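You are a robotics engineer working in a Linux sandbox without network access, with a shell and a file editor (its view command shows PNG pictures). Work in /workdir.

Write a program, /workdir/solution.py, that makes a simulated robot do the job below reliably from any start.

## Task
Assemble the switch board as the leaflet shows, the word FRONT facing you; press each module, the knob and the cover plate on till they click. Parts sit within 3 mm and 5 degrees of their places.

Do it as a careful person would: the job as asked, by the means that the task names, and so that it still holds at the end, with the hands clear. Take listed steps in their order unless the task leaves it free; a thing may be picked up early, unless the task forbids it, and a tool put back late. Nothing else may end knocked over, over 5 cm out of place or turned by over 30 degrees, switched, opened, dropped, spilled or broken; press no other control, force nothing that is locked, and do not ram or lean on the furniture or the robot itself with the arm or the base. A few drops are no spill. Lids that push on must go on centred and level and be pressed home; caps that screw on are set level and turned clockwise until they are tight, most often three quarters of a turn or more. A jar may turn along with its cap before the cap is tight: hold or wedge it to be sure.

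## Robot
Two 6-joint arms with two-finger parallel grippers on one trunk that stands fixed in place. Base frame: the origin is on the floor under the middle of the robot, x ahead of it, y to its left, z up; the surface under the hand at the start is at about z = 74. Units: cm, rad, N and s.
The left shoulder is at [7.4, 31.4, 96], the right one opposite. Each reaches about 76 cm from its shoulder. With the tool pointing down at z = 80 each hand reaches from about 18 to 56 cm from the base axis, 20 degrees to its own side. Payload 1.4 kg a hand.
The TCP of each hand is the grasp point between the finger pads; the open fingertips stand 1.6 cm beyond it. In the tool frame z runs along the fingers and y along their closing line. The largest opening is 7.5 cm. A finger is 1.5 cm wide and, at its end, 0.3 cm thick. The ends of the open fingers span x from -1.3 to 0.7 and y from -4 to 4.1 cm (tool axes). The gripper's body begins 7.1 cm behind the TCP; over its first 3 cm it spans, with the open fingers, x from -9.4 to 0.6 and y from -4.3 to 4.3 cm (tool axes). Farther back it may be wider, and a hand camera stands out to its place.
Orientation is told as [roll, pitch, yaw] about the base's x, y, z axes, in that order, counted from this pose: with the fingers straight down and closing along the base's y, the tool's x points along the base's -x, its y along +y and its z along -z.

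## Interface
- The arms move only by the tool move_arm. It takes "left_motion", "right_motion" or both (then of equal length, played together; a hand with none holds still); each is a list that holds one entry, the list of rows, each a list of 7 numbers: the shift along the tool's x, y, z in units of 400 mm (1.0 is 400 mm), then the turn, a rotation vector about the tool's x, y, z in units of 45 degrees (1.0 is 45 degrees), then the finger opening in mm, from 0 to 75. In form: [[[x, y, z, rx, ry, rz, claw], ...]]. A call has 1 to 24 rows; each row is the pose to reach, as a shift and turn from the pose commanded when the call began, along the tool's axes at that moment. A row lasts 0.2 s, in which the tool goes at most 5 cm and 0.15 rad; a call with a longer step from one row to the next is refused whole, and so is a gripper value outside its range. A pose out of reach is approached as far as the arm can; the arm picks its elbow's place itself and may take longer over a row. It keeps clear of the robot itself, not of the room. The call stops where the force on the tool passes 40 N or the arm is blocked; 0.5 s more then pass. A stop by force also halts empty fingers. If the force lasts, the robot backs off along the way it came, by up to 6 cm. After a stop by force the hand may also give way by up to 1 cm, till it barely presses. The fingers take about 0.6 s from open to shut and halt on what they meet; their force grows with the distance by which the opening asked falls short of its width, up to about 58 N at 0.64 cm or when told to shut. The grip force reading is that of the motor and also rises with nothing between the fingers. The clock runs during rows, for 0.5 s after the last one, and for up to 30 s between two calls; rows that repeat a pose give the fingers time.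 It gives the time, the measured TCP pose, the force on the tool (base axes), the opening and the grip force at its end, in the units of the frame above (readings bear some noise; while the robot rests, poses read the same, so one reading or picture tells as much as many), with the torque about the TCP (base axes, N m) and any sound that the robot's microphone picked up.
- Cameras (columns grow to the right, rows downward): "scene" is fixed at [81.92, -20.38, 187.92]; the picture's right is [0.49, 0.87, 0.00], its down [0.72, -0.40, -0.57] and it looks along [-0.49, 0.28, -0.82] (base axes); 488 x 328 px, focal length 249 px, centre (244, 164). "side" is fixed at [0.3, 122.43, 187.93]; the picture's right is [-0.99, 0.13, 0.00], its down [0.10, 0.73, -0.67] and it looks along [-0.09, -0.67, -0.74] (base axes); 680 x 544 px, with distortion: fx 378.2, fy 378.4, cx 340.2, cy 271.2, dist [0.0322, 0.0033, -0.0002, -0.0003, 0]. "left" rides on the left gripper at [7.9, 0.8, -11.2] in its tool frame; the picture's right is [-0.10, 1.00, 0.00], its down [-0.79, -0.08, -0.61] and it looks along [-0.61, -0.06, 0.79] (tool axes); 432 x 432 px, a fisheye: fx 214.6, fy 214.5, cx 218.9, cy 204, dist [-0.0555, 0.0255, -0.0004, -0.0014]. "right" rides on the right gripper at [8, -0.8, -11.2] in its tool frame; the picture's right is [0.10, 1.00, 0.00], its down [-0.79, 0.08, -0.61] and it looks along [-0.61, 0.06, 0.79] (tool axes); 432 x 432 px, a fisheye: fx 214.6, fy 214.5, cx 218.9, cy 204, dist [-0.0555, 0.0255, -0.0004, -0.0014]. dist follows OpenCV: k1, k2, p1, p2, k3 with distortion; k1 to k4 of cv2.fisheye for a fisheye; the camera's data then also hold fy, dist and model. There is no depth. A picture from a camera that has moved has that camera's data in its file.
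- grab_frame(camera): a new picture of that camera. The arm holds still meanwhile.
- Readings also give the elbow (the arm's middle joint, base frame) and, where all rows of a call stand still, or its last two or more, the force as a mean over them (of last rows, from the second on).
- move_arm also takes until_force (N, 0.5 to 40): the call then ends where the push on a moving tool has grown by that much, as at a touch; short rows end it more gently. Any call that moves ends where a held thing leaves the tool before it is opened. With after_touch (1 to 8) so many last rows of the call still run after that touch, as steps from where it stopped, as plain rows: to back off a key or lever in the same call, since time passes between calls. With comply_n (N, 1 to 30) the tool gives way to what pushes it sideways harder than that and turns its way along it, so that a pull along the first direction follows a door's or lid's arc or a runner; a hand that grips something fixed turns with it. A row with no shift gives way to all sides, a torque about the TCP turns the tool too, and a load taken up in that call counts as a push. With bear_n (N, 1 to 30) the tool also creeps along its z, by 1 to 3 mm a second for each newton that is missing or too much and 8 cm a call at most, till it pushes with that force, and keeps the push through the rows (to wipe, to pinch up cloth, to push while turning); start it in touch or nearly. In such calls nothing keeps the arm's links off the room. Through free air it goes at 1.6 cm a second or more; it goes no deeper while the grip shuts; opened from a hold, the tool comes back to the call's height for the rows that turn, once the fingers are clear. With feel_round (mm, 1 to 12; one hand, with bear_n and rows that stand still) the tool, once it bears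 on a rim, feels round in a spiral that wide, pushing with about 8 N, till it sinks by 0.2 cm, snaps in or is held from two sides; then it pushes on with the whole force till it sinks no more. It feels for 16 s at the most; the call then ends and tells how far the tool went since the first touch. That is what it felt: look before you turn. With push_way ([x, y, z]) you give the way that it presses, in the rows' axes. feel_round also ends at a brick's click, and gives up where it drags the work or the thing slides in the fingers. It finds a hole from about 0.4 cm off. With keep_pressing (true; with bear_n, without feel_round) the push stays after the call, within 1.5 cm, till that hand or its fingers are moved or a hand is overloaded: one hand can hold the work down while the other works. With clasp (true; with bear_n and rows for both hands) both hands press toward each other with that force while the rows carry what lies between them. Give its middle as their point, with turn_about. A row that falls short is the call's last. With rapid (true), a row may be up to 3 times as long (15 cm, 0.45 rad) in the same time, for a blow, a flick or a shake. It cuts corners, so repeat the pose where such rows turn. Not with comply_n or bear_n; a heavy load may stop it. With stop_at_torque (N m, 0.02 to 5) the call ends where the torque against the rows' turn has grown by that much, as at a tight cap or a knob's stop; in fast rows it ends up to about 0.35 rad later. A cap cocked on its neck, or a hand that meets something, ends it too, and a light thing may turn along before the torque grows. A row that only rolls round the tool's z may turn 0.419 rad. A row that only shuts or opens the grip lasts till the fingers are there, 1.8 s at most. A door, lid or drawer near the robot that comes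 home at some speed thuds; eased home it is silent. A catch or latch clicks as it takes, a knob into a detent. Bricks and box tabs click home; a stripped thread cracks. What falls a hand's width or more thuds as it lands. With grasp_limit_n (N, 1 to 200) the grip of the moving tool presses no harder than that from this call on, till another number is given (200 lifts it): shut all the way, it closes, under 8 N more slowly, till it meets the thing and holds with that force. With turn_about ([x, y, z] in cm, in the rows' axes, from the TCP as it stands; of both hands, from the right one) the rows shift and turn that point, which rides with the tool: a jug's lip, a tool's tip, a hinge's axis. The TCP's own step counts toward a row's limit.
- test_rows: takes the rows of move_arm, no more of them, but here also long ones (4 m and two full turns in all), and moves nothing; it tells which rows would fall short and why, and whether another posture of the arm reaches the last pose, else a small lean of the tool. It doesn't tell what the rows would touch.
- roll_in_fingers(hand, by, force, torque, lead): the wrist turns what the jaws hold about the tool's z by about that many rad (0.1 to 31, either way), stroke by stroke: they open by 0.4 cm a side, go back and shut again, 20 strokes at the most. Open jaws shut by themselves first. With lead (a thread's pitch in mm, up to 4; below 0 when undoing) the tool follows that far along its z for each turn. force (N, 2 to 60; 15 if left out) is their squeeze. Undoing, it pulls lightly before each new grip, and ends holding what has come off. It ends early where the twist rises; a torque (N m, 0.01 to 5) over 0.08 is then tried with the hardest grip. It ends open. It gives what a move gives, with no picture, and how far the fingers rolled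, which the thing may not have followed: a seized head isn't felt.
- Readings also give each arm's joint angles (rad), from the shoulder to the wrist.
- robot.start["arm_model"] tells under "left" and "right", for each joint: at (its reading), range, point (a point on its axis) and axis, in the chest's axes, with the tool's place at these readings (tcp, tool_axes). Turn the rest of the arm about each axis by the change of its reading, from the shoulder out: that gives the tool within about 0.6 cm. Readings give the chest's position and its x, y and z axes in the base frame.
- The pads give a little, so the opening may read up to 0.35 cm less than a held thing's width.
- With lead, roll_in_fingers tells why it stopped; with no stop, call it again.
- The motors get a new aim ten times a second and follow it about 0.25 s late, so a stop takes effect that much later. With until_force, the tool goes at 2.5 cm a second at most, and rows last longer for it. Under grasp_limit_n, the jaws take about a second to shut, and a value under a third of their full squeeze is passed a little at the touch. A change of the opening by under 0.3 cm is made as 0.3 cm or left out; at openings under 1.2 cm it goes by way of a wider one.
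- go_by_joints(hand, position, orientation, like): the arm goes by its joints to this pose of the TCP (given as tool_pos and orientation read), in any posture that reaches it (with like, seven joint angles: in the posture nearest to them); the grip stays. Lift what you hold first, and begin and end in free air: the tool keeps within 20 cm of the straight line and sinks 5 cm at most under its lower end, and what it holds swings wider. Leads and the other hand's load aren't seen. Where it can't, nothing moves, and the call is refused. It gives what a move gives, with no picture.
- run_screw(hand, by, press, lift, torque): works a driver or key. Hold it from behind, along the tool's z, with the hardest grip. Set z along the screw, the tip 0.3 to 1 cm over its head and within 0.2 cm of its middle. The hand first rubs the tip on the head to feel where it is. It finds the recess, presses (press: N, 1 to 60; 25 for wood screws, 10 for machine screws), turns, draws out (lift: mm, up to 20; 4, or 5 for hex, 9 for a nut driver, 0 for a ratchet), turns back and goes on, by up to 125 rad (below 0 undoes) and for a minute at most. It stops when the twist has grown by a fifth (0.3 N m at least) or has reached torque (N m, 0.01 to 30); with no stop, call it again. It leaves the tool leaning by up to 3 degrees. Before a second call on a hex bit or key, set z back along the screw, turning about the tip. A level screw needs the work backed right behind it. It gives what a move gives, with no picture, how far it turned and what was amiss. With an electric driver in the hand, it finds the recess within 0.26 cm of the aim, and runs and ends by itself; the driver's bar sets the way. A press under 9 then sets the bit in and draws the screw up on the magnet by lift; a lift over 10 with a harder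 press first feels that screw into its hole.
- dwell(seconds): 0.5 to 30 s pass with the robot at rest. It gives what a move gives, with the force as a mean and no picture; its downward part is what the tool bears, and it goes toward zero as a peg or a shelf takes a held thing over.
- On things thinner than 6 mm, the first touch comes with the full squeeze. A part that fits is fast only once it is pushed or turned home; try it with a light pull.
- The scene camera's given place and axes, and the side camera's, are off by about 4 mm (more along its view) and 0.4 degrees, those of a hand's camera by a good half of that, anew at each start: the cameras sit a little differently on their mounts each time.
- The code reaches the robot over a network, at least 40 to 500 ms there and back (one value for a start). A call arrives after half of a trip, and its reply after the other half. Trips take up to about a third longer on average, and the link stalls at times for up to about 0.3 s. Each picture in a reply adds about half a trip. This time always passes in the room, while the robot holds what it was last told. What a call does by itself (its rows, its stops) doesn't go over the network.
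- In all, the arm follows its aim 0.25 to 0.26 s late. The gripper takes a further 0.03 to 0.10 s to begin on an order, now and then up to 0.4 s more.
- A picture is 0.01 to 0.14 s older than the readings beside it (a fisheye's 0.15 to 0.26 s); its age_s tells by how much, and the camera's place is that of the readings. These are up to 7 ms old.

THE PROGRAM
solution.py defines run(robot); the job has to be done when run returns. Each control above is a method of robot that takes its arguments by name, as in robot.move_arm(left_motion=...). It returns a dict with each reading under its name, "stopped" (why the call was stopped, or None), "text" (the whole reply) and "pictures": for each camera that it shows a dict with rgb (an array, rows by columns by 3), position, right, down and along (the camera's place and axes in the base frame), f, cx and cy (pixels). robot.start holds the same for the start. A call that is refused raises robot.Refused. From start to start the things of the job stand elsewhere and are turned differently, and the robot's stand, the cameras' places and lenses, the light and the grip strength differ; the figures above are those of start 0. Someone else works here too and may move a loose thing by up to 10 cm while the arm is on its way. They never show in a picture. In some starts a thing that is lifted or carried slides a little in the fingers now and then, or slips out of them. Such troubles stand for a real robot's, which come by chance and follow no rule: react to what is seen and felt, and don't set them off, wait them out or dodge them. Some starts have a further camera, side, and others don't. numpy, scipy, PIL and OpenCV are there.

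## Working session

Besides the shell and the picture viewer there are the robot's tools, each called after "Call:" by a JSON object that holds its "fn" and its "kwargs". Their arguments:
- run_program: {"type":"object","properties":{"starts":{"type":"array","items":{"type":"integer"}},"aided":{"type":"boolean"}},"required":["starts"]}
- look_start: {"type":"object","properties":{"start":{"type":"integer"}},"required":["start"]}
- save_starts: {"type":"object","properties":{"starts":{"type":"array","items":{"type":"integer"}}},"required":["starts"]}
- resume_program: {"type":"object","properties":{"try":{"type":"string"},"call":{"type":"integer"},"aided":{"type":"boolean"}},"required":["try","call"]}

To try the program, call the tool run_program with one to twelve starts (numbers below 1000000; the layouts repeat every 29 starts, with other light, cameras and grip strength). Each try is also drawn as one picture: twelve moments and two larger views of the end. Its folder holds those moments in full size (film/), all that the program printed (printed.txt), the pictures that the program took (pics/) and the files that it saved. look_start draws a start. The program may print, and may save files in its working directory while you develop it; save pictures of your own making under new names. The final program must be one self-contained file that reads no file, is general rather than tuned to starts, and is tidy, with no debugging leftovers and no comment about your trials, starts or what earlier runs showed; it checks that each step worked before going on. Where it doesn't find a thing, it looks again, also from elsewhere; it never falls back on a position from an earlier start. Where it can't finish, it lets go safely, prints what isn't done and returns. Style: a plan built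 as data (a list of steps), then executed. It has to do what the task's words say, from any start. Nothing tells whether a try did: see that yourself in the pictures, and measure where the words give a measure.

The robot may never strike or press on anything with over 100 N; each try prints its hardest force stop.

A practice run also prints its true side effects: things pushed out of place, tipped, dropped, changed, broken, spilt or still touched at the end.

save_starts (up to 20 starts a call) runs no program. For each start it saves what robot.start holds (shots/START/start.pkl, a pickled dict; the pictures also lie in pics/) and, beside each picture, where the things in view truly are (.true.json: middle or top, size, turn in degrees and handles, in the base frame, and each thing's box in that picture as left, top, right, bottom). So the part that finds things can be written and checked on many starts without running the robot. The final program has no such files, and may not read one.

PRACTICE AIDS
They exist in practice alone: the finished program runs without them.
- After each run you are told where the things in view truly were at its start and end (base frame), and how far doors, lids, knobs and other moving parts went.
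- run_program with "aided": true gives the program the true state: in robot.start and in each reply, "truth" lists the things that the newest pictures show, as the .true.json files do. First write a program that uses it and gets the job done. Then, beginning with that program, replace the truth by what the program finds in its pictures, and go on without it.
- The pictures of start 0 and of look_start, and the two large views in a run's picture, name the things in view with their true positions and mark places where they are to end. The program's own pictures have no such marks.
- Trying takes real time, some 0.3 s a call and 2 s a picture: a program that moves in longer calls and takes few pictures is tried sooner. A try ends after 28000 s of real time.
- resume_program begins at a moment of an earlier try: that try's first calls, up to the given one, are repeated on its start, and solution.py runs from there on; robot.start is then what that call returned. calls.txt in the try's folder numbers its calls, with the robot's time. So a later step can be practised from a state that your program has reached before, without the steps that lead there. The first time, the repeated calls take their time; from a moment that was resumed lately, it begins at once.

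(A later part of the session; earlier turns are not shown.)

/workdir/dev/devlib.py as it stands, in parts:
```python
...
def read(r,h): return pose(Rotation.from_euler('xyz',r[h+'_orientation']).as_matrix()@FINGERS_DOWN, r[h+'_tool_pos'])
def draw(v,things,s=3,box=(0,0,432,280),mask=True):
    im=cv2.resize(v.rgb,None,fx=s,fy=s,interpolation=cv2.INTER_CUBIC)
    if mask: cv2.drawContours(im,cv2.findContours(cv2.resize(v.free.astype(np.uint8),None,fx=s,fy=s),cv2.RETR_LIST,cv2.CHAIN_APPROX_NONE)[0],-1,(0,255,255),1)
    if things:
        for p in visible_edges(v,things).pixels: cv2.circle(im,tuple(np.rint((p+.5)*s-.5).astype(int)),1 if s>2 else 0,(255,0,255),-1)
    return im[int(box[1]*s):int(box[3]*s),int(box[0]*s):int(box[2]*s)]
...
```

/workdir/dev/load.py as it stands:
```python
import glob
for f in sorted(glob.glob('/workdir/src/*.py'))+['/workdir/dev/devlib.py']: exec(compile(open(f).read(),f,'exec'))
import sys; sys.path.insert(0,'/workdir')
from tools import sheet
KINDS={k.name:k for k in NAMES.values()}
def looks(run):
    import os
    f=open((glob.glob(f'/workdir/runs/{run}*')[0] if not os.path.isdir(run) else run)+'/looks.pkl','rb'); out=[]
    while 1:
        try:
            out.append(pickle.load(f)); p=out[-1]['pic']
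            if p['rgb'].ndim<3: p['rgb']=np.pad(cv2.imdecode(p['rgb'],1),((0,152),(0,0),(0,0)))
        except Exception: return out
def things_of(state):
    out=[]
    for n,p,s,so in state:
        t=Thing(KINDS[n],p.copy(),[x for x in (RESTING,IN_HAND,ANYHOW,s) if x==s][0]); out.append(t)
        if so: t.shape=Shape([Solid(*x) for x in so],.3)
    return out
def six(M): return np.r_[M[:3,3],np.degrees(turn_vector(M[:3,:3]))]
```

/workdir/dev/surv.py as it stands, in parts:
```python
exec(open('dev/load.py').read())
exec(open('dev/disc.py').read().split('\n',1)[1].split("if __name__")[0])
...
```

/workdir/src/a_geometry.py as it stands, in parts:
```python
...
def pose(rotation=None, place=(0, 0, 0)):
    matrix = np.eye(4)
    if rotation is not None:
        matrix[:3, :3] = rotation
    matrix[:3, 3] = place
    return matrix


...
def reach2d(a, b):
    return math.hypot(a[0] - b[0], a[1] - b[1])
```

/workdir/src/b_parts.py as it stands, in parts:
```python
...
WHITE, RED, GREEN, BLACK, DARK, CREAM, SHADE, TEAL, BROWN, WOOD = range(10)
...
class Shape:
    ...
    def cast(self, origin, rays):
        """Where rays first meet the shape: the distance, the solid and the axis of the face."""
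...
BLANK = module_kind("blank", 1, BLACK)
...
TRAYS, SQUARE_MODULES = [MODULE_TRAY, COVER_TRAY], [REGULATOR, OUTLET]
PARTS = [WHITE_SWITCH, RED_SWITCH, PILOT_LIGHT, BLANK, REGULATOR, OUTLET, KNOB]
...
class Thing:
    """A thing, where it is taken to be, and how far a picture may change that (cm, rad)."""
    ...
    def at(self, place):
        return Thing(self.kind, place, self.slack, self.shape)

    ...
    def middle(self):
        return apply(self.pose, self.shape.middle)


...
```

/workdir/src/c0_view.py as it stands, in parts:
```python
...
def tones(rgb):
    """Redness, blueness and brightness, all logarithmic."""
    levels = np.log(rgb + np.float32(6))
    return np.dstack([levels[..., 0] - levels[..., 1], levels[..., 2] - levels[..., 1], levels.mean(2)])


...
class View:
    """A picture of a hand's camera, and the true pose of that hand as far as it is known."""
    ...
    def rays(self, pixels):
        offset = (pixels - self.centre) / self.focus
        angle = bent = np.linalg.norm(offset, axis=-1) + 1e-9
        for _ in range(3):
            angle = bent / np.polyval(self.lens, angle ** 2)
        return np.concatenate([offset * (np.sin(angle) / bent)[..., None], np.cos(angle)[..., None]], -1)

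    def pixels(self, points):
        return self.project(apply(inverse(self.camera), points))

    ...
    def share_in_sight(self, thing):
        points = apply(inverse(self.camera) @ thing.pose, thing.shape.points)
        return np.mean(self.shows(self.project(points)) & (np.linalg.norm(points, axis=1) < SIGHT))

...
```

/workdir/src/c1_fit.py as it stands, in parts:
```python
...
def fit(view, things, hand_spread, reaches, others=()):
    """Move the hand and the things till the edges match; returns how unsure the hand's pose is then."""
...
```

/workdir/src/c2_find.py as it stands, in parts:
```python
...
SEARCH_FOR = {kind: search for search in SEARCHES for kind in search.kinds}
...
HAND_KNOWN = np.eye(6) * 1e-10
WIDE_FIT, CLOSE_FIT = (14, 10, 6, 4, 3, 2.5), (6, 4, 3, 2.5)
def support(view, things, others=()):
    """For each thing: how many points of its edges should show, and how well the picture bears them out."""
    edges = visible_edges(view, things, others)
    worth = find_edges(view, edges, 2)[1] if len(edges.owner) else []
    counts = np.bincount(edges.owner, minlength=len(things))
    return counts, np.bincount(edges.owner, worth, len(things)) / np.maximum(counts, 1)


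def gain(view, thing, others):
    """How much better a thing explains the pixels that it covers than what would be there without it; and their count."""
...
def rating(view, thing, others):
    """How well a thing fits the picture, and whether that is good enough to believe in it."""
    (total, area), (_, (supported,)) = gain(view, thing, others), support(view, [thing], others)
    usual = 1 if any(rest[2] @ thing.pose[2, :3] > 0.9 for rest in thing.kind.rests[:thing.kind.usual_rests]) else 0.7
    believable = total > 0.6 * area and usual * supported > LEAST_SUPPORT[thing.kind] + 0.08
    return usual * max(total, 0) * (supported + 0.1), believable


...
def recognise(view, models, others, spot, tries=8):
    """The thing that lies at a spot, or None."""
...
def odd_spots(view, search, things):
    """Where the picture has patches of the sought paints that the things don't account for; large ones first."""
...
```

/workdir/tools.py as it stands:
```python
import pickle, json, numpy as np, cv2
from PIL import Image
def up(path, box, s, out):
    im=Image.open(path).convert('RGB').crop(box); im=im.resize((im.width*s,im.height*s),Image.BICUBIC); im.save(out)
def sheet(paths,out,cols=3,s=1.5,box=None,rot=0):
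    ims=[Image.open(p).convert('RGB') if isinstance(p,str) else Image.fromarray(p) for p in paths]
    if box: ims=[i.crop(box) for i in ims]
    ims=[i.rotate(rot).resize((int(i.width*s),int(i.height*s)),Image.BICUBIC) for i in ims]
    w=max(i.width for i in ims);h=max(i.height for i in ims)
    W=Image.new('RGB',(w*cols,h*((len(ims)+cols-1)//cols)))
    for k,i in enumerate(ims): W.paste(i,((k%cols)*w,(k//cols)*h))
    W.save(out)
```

Call:
{"fn": "run_program", "kwargs": {"starts": [30]}}

```text
start 30: the program ran to its end; ended at 1144 s after 514 calls; force stops 0; side effects: none; picture: runs/016_start30/film.png
truly, at the start (base frame, cm): switch board frame middle [46.1, -3.1, 76.0], turned 177.0 degrees; white switch module middle [52.8, 24.8, 76.1], turned -90.0 degrees; white switch module middle [44.6, 30.8, 76.1], turned -90.0 degrees; black blank module middle [41.7, 39.0, 75.0], turned 104.0 degrees; white switch module middle [50.7, 11.3, 75.5], turned 79.0 degrees; fan regulator module middle [61.0, 29.8, 76.5], turned -90.0 degrees; green pilot light module middle [44.6, 12.8, 76.0], turned -90.0 degrees; red switch module middle [52.8, 18.8, 76.1], turned -90.0 degrees; three-pin outlet module middle [61.0, 21.3, 76.0], turned -90.0 degrees; white switch module middle [47.9, 17.8, 75.5], turned 13.0 degrees; black blank module middle [43.3, 23.3, 75.4], turned -98.0 degrees; round fan knob middle [62.8, 13.4, 75.2], turned -36.0 degrees; brown cover plate middle [52.5, -29.3, 76.6], turned -87.0 degrees; module tray middle [52.8, 21.8, 74.7], turned -90.0 degrees; cover tray middle [52.5, -29.3, 75.1], turned -87.0 degrees
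truly, at the end (base frame, cm): switch board frame middle [29.7, 3.0, 76.0], turned -91.0 degrees; white switch module middle [33.6, 6.4, 77.5], turned 89.0 degrees; white switch module middle [33.6, 8.6, 77.6], turned 89.0 degrees; black blank module middle [33.6, 4.1, 77.5], turned 89.0 degrees; white switch module middle [33.6, 1.9, 77.6], turned 89.0 degrees; fan regulator module middle [33.9, 27.0, 76.2], turned -147.0 degrees; green pilot light module middle [44.6, 12.8, 76.0], turned -90.0 degrees; red switch module middle [52.8, 18.8, 76.1], turned -90.0 degrees; three-pin outlet module middle [61.0, 21.3, 76.0], turned -90.0 degrees; white switch module middle [47.9, 17.8, 75.5], turned 13.0 degrees; black blank module middle [30.4, 31.2, 75.6], turned 119.0 degrees; round fan knob middle [62.8, 13.4, 75.2], turned -35.0 degrees; brown cover plate middle [52.5, -29.3, 76.6], turned -87.0 degrees; cover tray middle [52.5, -29.3, 75.1], turned -87.0 degrees; yellow t-shirt middle [40.4, 71.7, 76.8], its own corners (two of the hem, then the upper outer ends) [[38.1, 66.6, 74.1], [32.6, 76.8, 74.2], [32.2, 76.1, 74.2], [45.1, 69.3, 74.1]], the middle of its top edge [46.2, 76.5, 74.5], 19% lying open; module tray middle [52.8, 21.8, 74.7], turned -90.0 degrees
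Stopped, as the fan regulator is nowhere to be seen. Not done: fan regulator, pilot light, red switch, outlet, white switch, blank, knob, cover
```

```bash
cd /workdir && cut -c1-190 runs/016_start30/log.txt | head -110
```

```text
   6   look#0 hand 0.1 0.2 +frame[46. -4.] +white switch[48. 17.] +outlet[62. 21.] +white switch[51. 11.] +blank[44. 23.] +fan regulator[62. 29.] +white switch[45. 31.] +pilot light[45. 12.]
  35   look#4 hand 0.1 1.0 +cover[ 53. -29.]
  40 pick? frame [45.8 -3.3 76. ] up [0. 0. 1.] left tilt -20 w 1.9 open 4.1 merit 8.2 [30.67  3.  ] #6 call 16
  69     True 1.89 [-0.01 -0.14  0.07  0.23  0.08  0.08]
  82 pick? white switch [44.7 30.4 76. ] up [ 0. -0.  1.] left tilt -0 w 4.5 open 6.7 merit 6.3 last #13 call 37
  98     True 4.41 [-0.05 -0.14  0.09 -0.13 -1.53  0.3 ]
 120    off#20 [ 0.1   0.01  1.38 -0.18  0.42 -0.25]
 126    off#20 [ 0.09  0.05  1.36 -0.26  0.46 -0.25]
 135    call 66 None ['heard: snap'] [0.6, -0.7, 23.5]
 138 press True 4 [ 0.05  0.15 -0.61 -0.49  0.12  0.09]
 140 MOUNT white switch [ 0.07 -0.06 -0.07  0.11 -0.29 -0.67] board [ 30.03   2.95 -90.2 ] #22 call 69
 140 pick? white switch [53.  24.5 76. ] up [ 0. -0.  1.] left tilt -0 w 4.5 open 6.7 merit 6.3 last #22 call 69
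 160     True 4.41 [-0.05 -0.13 -0.1   0.09 -1.3   0.19]
 182    off#29 [ 0.1   0.    1.44 -0.09  0.76 -0.11]
 188    off#29 [ 0.07  0.03  1.42 -0.17  0.77 -0.08]
 197    call 98 None ['heard: snap'] [-2.7, 0.6, 24.2]
 199 press True 4 [ 0.23 -0.21 -0.56  0.17  0.55 -0.09]
 201 MOUNT white switch [ 0.04 -0.01 -0.15  0.28  1.47 -1.08] board [ 29.9    2.91 -90.56] #31 call 101
 201 pick? blank [43.5 23.  75.5] up [-1.   0.   0.1] left tilt -10 w 3.35 open 5.6 merit 14.3 [30.21 28.6 ] #31 call 101
 216     True 3.2 [-0.   -0.16 -0.29 -0.18  1.    0.08]
 227 pick? blank [31.2 29.9 75. ] up [-1.  -0.   0.1] left tilt 30 w 4.5 open 6.7 merit 11.6 [31.02 30.  ] #37 call 117
 234     False 6.7 
 280 pick? blank [41.9 38.9 75. ] up [-1.   0.   0.1] left tilt 30 w 4.5 open 6.7 merit 10.1 [30.76 37.  ] #47 call 139
 298     True 4.42 [ 0.03 -0.14 -0.06 -0.3   0.28  0.61]
 305   look#51 hand 1.4 1.1 -frame[30.  3.] -white switch[31. 30.]
 318   look#52 hand 0.2 0.4 -white switch[48. 17.]
 327   look#53 hand 0.4 0.3 +white switch[48. 17.]
 354   look#57 hand 0.3 0.2 +frame[30.  2.] +white switch[31. 29.]
 381 pick? blank [30.5 37.1 75.6] up [0. 0. 1.] left tilt -0 w 4.5 open 6.7 merit 6.3 last #62 call 177
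 400     True 4.41 [-0.05 -0.01 -0.11 -0.11 -1.18  0.19]
 443    off#75 [ 0.47  0.04  1.92  0.06 -0.76 -0.28]
 458    off#79 [ 0.2   0.04  1.14  0.62  0.36 -0.34]
 464    off#79 [ 0.16  0.06  1.13  0.51  0.39 -0.31]
 473    call 226 None ['heard: snap'] [1.0, -0.5, 23.8]
 476 press True 4 [-0.07  0.07 -0.34 -0.24 -0.17 -0.01]
 478 MOUNT blank [ 0.   -0.01 -0.09  0.14 -0.14 -0.67] board [ 29.76   2.64 -90.51] #81 call 229
 525 pick? white switch [31.  29.5 75. ] up [-1.   0.   0.1] left tilt 30 w 4.5 open 6.7 merit 11.6 [30.71 30.  ] #90 call 249
 547     True 4.45 [-0.32 -0.01  0.48 -0.03  1.98  0.18]
 557   look#95 hand 0.2 0.7 -frame[30.  2.]
 575   look#97 hand 0.1 0.0 +frame[30.  2.]
 626 pick? white switch [30.6 30.  75.6] up [-0.  0.  1.] left tilt 0 w 4.5 open 6.7 merit 6.3 last #106 call 291
 631   look#106 hand 0.1 0.2 -white switch[31. 30.] +blank[31. 30.]
 631     False 6.7 
 631 pick? white switch [51.  11.1 75.5] up [-1.   0.   0.1] left tilt -10 w 3.35 open 4.8 merit 13.1 [29.24 36.19] #107 call 293
 646     True 3.42 [-0.02 -0.08 -0.08 -0.51  0.23  0.09]
 662 pick? white switch [30.7 37.  75. ] up [-1.   0.   0.1] left tilt 30 w 4.5 open 6.7 merit 10.7 [30.81 37.  ] #113 call 310
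 669   look#113 hand 0.2 0.9 -blank[31. 31.] +white switch[31. 30.]
 678     True 4.42 [-0.08 -0.1   0.18 -0.22  1.11  0.41]
 686   look#117 hand 0.2 0.7 -frame[30.  3.] -white switch[31. 30.]
 706   look#119 hand 0.3 0.1 +frame[30.  2.]
 746 pick? white switch [31.5 37.2 75.6] up [ 0. -0.  1.] left tilt -0 w 4.5 open 6.7 merit 6.3 last #128 call 347
 764     True 4.41 [-0.05 -0.03 -0.32 -0.04  1.44  0.07]
 809    off#141 [ 0.03 -0.02  1.61  0.36  0.27 -0.21]
 815    off#141 [-0.01 -0.01  1.6   0.3   0.28 -0.14]
 824    call 387 None ['heard: snap'] [-2.1, 1.0, 23.8]
 827 press True 4 [ 0.12 -0.25 -0.57  0.25  0.39 -0.18]
 829 MOUNT white switch [ 0.05 -0.01 -0.07  0.17 -0.39 -0.03] board [ 29.76   2.51 -90.67] #143 call 390
 855   look#148 hand 0.2 0.4 +white switch[34.  4.]
 868   look#149 hand 0.1 0.7 -white switch[34.  4.]
 876 pick? fan regulator [61.4 29.4 76.5] up [-0.  0.  1.] left tilt -31 w 4.44 open 6.6 merit 12.3 [31.02 30.  ] #152 call 409
 893     True 4.36 [ 0.25 -0.12 -0.26  0.02 -1.17  0.03]
 897   look#156 hand 0.1 0.6 +blank[30. 30.]
 908   look#157 hand 0.1 0.3 -fan regulator[33. 28.]
 915   look#158 hand 0.1 0.6 +white switch[35. 26.]
 923   look#160 hand 0.3 0.2 -white switch[35. 26.] +white switch[33. 25.]
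 932   look#162 hand 0.2 0.5 -white switch[33. 25.]
 937   look#163 hand 0.1 0.2 +white switch[34.  4.]
 953   look#164 hand 0.1 0.5 -white switch[34.  4.]
 962 TROUBLE the fan regulator is nowhere to be seen
 962 RECOVER #167 call 445
1003   look#171 hand 0.1 0.3 +white switch[35. 26.]
1024   look#175 hand 0.2 0.2 -white switch[35. 26.] +white switch[33. 25.]
1024 TROUBLE the fan regulator is nowhere to be seen
1024 RECOVER #176 call 469
1034   look#176 hand 0.2 0.6 -white switch[33. 25.]
1066   look#180 hand 0.0 0.5 +white switch[35. 26.]
1087   look#184 hand 0.3 0.2 -white switch[35. 26.] +white switch[33. 25.]
1087 TROUBLE the fan regulator is nowhere to be seen
1087 RECOVER #185 call 492
1094   look#185 hand 0.1 0.6 -white switch[33. 25.] +white switch[35. 26.]
1102   look#187 hand 0.2 0.3 -white switch[35. 26.] +white switch[33. 25.]
1108   look#188 hand 0.2 0.5 -white switch[33. 25.]
1139 TROUBLE the fan regulator is nowhere to be seen
1139 RECOVER #194 call 512
1144 END cpu 219
```

```bash
cd /workdir && cat > dev/show.py <<'EOF'
exec(open('dev/load.py').read())
Ls=looks(sys.argv[1]); ims=[]; idx=list(map(int,sys.argv[2].split(','))); s=float(sys.argv[3]) if len(sys.argv)>3 else 1.2
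box=(0,0,432,270) if s<2 else (80,20,352,250)
for i in idx:
    l=Ls[i]; v=View(l['pic'],l['mount'],l['tool2'],l['gap'],l['wood']); im=draw(v,things_of(l['after']) if len(sys.argv)<5 else [],s,box,False).copy()
    cv2.putText(im,f"{i} t={l['clock']:.0f}",(5,20),0,.6,(255,255,0),2); ims.append(im)
sheet(ims,'v/a.png',min(len(ims),int(1600/ims[0].shape[1])),1)
EOF
python3 dev/show.py 016 36,37,51,106,155,156,157,160,148
```

```text
(no output)
```

View /workdir/v/a.png

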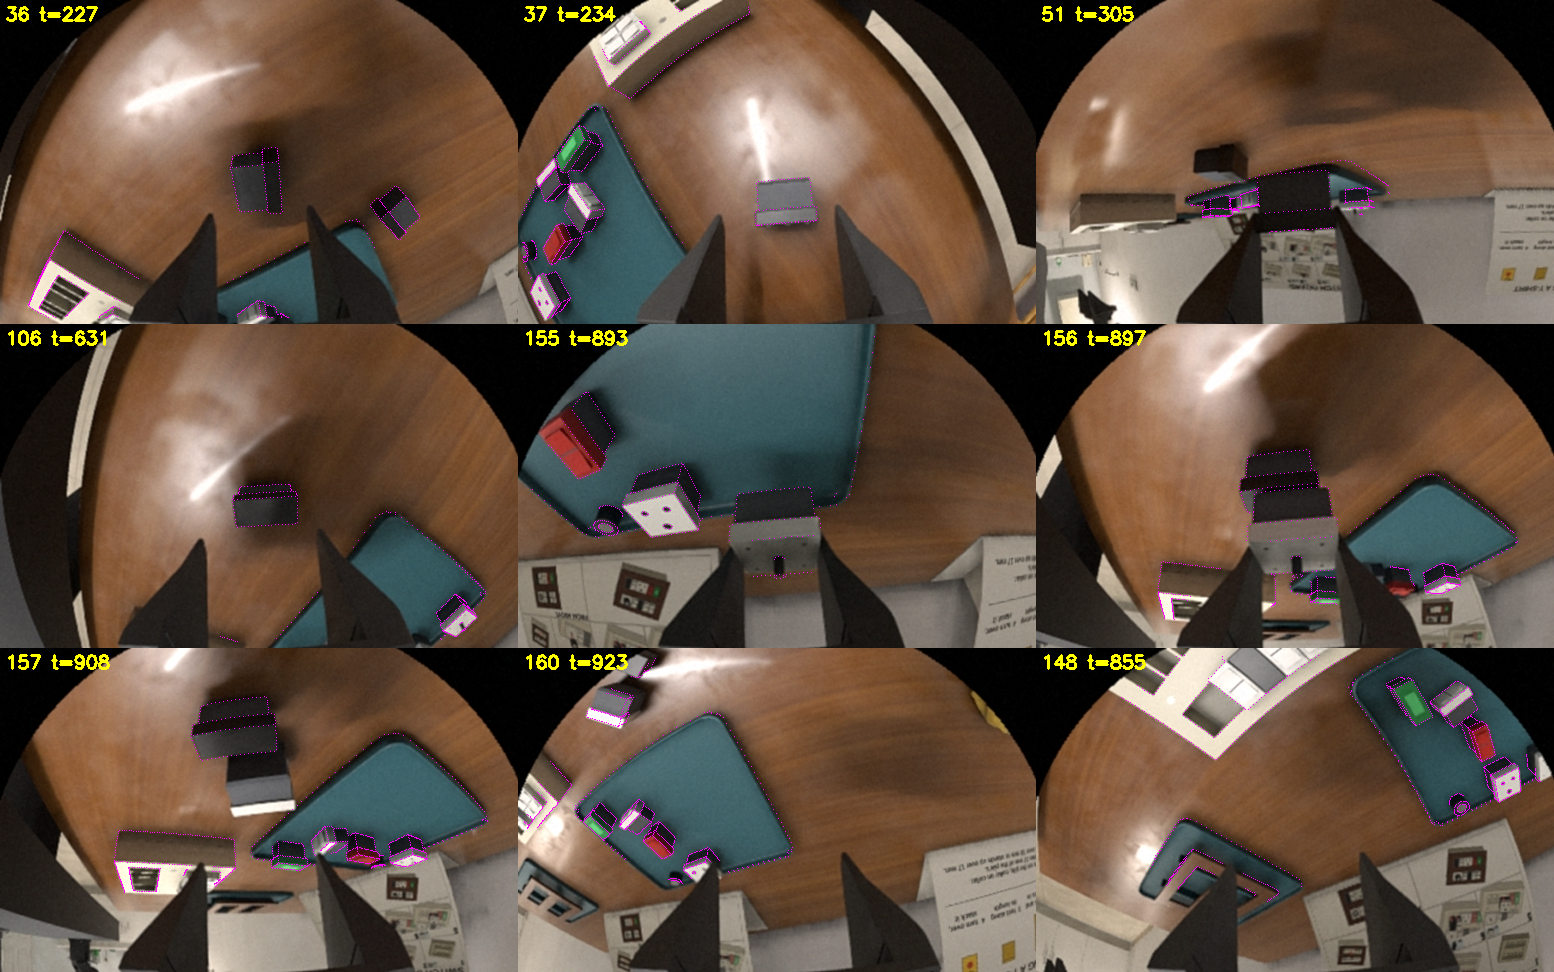

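```bash
cd /workdir && cat >> dev/load.py <<'EOF'
def info(v,t,o):
    g,a=gain(v,t,o); return '%s@%s up%s sup %.2f gain %.2f area %d share %.2f rating %.0f'%(t.kind.name,t.middle.round(1),t.pose[2,:3].round(1),support(v,[t],o)[1][0],g/max(a,1),a,v.share_in_sight(t),rating(v,t,o)[0])
def view_of(l,key='tool2'): return View(l['pic'],l['mount'],l[key],l['gap'],l['wood'])
EOF
cat > /tmp/y.py <<'EOF'
exec(open('dev/load.py').read())
Ls=looks('016'); b=[t for t in things_of(Ls[156]['after']) if t.kind is BLANK][0]
for i in (113,117,119,120,121,122,144,145,146,147,148,149,150,151):
    l=Ls[i]; v=view_of(l); th=[t for t in things_of(l['after']) if reach2d(t.middle,b.middle)>2]; t=b.at(b.pose)
    if v.share_in_sight(t)<.5: continue
    fit(v,[t],HAND_KNOWN,CLOSE_FIT,th); print(i,info(v,t,th)); r=recognise(v,[Thing(k) for k in PARTS],th,b.middle); print('     ',r and info(v,r,th),[s.round() for s in odd_spots(v,SEARCH_FOR[BLANK],th)][:4])
EOF
python3 /tmp/y.py; python3 dev/show.py 016 144,145,146 1.2
```

```text
113 blank@[30.6 30.2 75.6] up[0. 0. 1.] sup 0.20 gain 0.14 area 1518 share 1.00 rating 62
      white switch@[30.5 30.1 75.6] up[ 0. -0.  1.] sup 0.46 gain 2.61 area 1513 share 1.00 rating 2221 [array([31., 30., 76.])]
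117 blank@[30.6 30.3 75.6] up[ 0. -0.  1.] sup 0.18 gain -0.16 area 1785 share 1.00 rating 0
      None []
119 blank@[30.7 30.3 75.6] up[0. 0. 1.] sup 0.29 gain 1.74 area 819 share 1.00 rating 556
      None [array([23., 25., 76.]), array([31., 30., 76.])]
```

View /workdir/v/a.png

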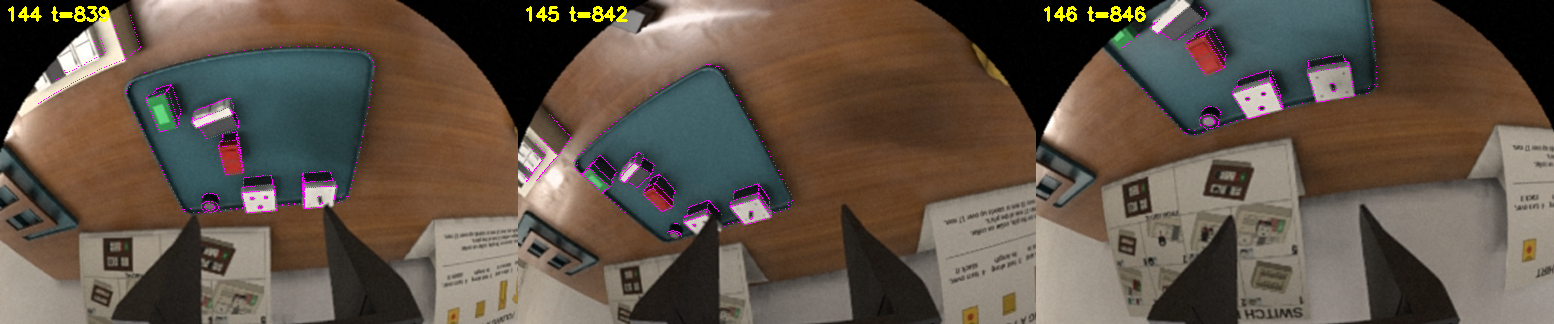

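```bash
cd /workdir && cat > /tmp/y.py <<'EOF'
exec(open('dev/load.py').read())
Ls=looks('016'); b=[t for t in things_of(Ls[156]['after']) if t.kind is BLANK][0]; ims=[]
COL=np.array([(255,255,255),(255,0,0),(0,255,0),(0,0,0),(90,90,90),(255,255,160),(150,140,60),(0,150,160),(110,50,20),(220,130,60)],np.uint8)
for i in (106,113,117,119,143,157,51):
    l=Ls[i]; v=view_of(l); th=[t for t in things_of(l['after']) if reach2d(t.middle,b.middle)>2]; t=b.at(b.pose)
    fit(v,[t],HAND_KNOWN,CLOSE_FIT,th); c=v.pixels(t.middle).astype(int); c=np.clip(c,45,380); sl=np.s_[c[1]-45:c[1]+45,c[0]-45:c[0]+45]
    px=np.stack(np.meshgrid(np.arange(432.),np.arange(270.)),-1); dist,w,p,f=[c.reshape(270,432) for c in v.cast([t],v.rays(px.reshape(-1,2)))]; x=tones(v.image[:270])-l['wood']
    print(i,[(int(k),int(a),np.median(x[(p==k)&(f==a)],0)) for k in (BLACK,DARK) for a in range(3) if ((p==k)&(f==a)).sum()>30])
    ims.append(cv2.resize(np.vstack([v.rgb[sl],COL[v.odds[sl].argmax(2)]]),None,fx=2.4,fy=2.4,interpolation=0))
sheet(ims,'v/a.png',7,1)
EOF
python3 /tmp/y.py
```

```text
106 [(3, 0, array([-0.1 ,  0.19, -1.29], dtype=float32)), (3, 2, array([-0.3 ,  0.32, -0.53], dtype=float32)), (4, 0, array([-0.21,  0.31, -1.  ], dtype=float32))]
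113 [(3, 0, array([-0.14,  0.23, -0.73], dtype=float32)), (3, 2, array([-0.31,  0.33,  0.63], dtype=float32)), (4, 0, array([-0.17,  0.28, -0.76], dtype=float32))]
117 [(3, 0, array([-0.06,  0.15, -1.28], dtype=float32)), (3, 2, array([-0.11,  0.18, -1.24], dtype=float32)), (4, 0, array([-0.13,  0.25, -1.11], dtype=float32))]
119 [(3, 0, array([-0.19,  0.22, -0.63], dtype=float32)), (3, 2, array([-0.31,  0.33, -0.02], dtype=float32)), (4, 0, array([-0.12,  0.19, -0.74], dtype=float32))]
143 [(3, 0, array([-0.17,  0.24, -0.75], dtype=float32)), (3, 2, array([-0.31,  0.33, -0.11], dtype=float32)), (4, 0, array([-0.13,  0.2 , -0.78], dtype=float32))]
157 [(3, 0, array([-0.04,  0.16, -1.39], dtype=float32)), (3, 2, array([-0.3 ,  0.3 , -0.54], dtype=float32)), (4, 0, array([-0.21,  0.32, -0.91], dtype=float32))]
51 [(3, 0, array([-0.21,  0.21, -0.09], dtype=float32)), (3, 1, array([-0.04,  0.07,  0.15], dtype=float32)), (3, 2, array([-0.34,  0.2 , -0.59], dtype=float32)), (4, 0, array([ 0.  ,  0.02, -1.13], dtype=float32)), (4, 1, array([-0.07,  0.17, -1.26], dtype=float32))]
```

View /workdir/v/a.png

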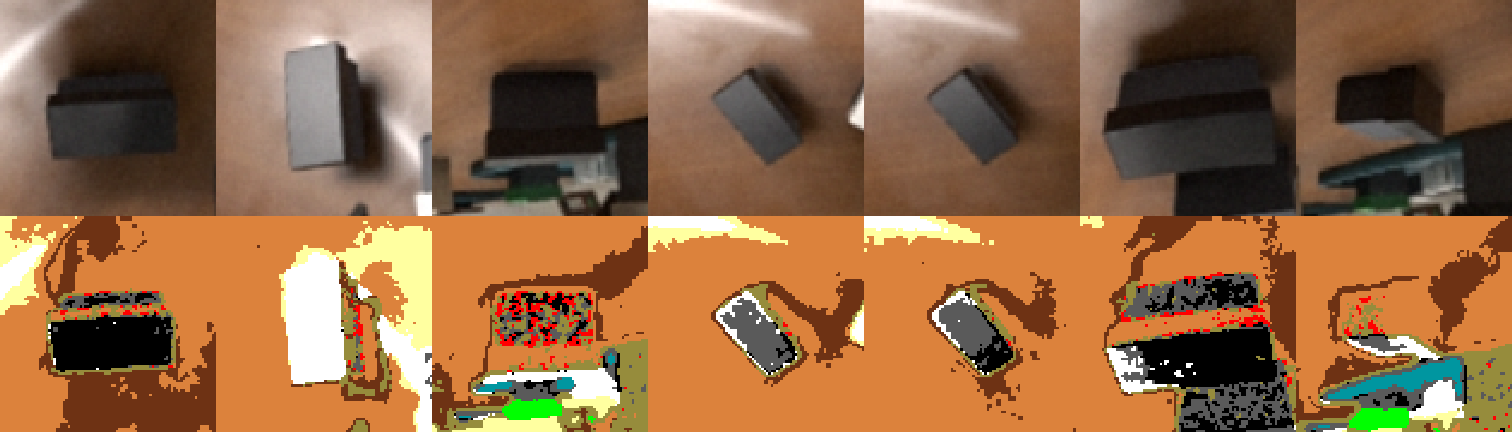

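```bash
cd /workdir && cat > dev/col3.py <<'EOF'
exec(open('dev/load.py').read())
# tones of pixels that the table explains badly, by paint
N='WHITE RED GREEN BLACK DARK CREAM SHADE TEAL BROWN WOOD'.split(); X_={k:[] for k in range(10)}
px=np.stack(np.meshgrid(np.arange(0,432.,1),np.arange(0,270.,1)),-1)
for run,sl in [a.split(':') for a in sys.argv[1:]]:
  for l in looks(run)[eval('np.s_[%s]'%sl.replace(',',':'))]:
    v=view_of(l); th=things_of(l['after']); dist,w,p,f=[c.reshape(270,432) for c in v.cast(th,v.rays(px.reshape(-1,2)))]
    good=np.array([t.kind in TRAYS or s>.3 for t,s in zip(th,support(v,th)[1])]+[False]); ok=(v.free[:270]>0)&good[w]&(dist<36)
    key=(p*3+np.maximum(f,0)).astype(np.uint8); ok&=cv2.erode(key,np.ones((5,5)))==cv2.dilate(key,np.ones((5,5))); x=tones(v.image[:270])-l['wood']
    for k in range(9):
        m=ok&(p==k); X_[k].append(np.c_[x[m],v.odds[:270,:,k][m]][::1+m.sum()//400])
for k in range(9):
    x=np.vstack(X_[k]); bad=x[x[:,3]<.15,:3].astype(np.float32)
    print(N[k],len(x),'bad %.2f'%(len(bad)/max(1,len(x))),end=' ')
    if len(bad)>30:
        _,lab,c=cv2.kmeans(bad*np.float32([4,4,1]),3,None,(3,30,.01),3,cv2.KMEANS_PP_CENTERS)
        for j in range(3): b=bad[lab[:,0]==j]; print('| %.2f'%(len(b)/len(x)),np.median(b,0),b.std(0),end=' ')
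    print()
EOF
python3 dev/col3.py 016:0,156,2
```

```text
WHITE 19832 bad 0.05 | 0.01 [ 0.04  0.03 -1.48] [0.03 0.05 0.08] | 0.02 [-0.24  0.22  0.05] [0.05 0.04 0.22] | 0.01 [-0.03  0.11 -1.35] [0.04 0.05 0.09] 
RED 7381 bad 0.00 
GREEN 10077 bad 0.00 
BLACK 9769 bad 0.11 | 0.02 [-0.19  0.19 -1.37] [0.08 0.04 0.22] | 0.04 [-0.32  0.33  0.55] [0.01 0.01 0.13] | 0.06 [-0.03  0.08 -1.48] [0.05 0.06 0.17] 
DARK 18260 bad 0.03 | 0.01 [-0.2   0.23 -1.19] [0.05 0.05 0.18] | 0.02 [-0.24  0.23 -0.81] [0.04 0.03 0.21] | 0.00 [-0.62  0.36 -1.39] [0.04 0.06 0.2 ] 
CREAM 14883 bad 0.02 | 0.00 [-0.31  0.29  0.42] [0.01 0.01 0.16] | 0.01 [-0.34  0.29  1.09] [0.01 0.02 0.06] | 0.00 [-0.28  0.18 -0.04] [0.01 0.02 0.11] 
SHADE 16788 bad 0.22 | 0.07 [-0.29  0.25  0.59] [0.01 0.01 0.07] | 0.08 [-0.11  0.07 -0.13] [0.01 0.02 0.12] | 0.07 [-0.29  0.23  0.39] [0.01 0.01 0.08] 
TEAL 28874 bad 0.03 | 0.01 [-0.37  0.3  -0.34] [0.13 0.12 0.34] | 0.02 [-0.48  0.3  -1.01] [0.05 0.05 0.28] | 0.00 [-0.66  0.35 -1.57] [0.14 0.06 0.17] 
BROWN 3531 bad 0.03 | 0.01 [ 0.05 -0.12 -0.41] [0.02 0.01 0.07] | 0.00 [ 0.04 -0.01 -1.15] [0.01 0.01 0.03] | 0.02 [ 0.06 -0.1  -0.27] [0.01 0.01 0.06] 
```

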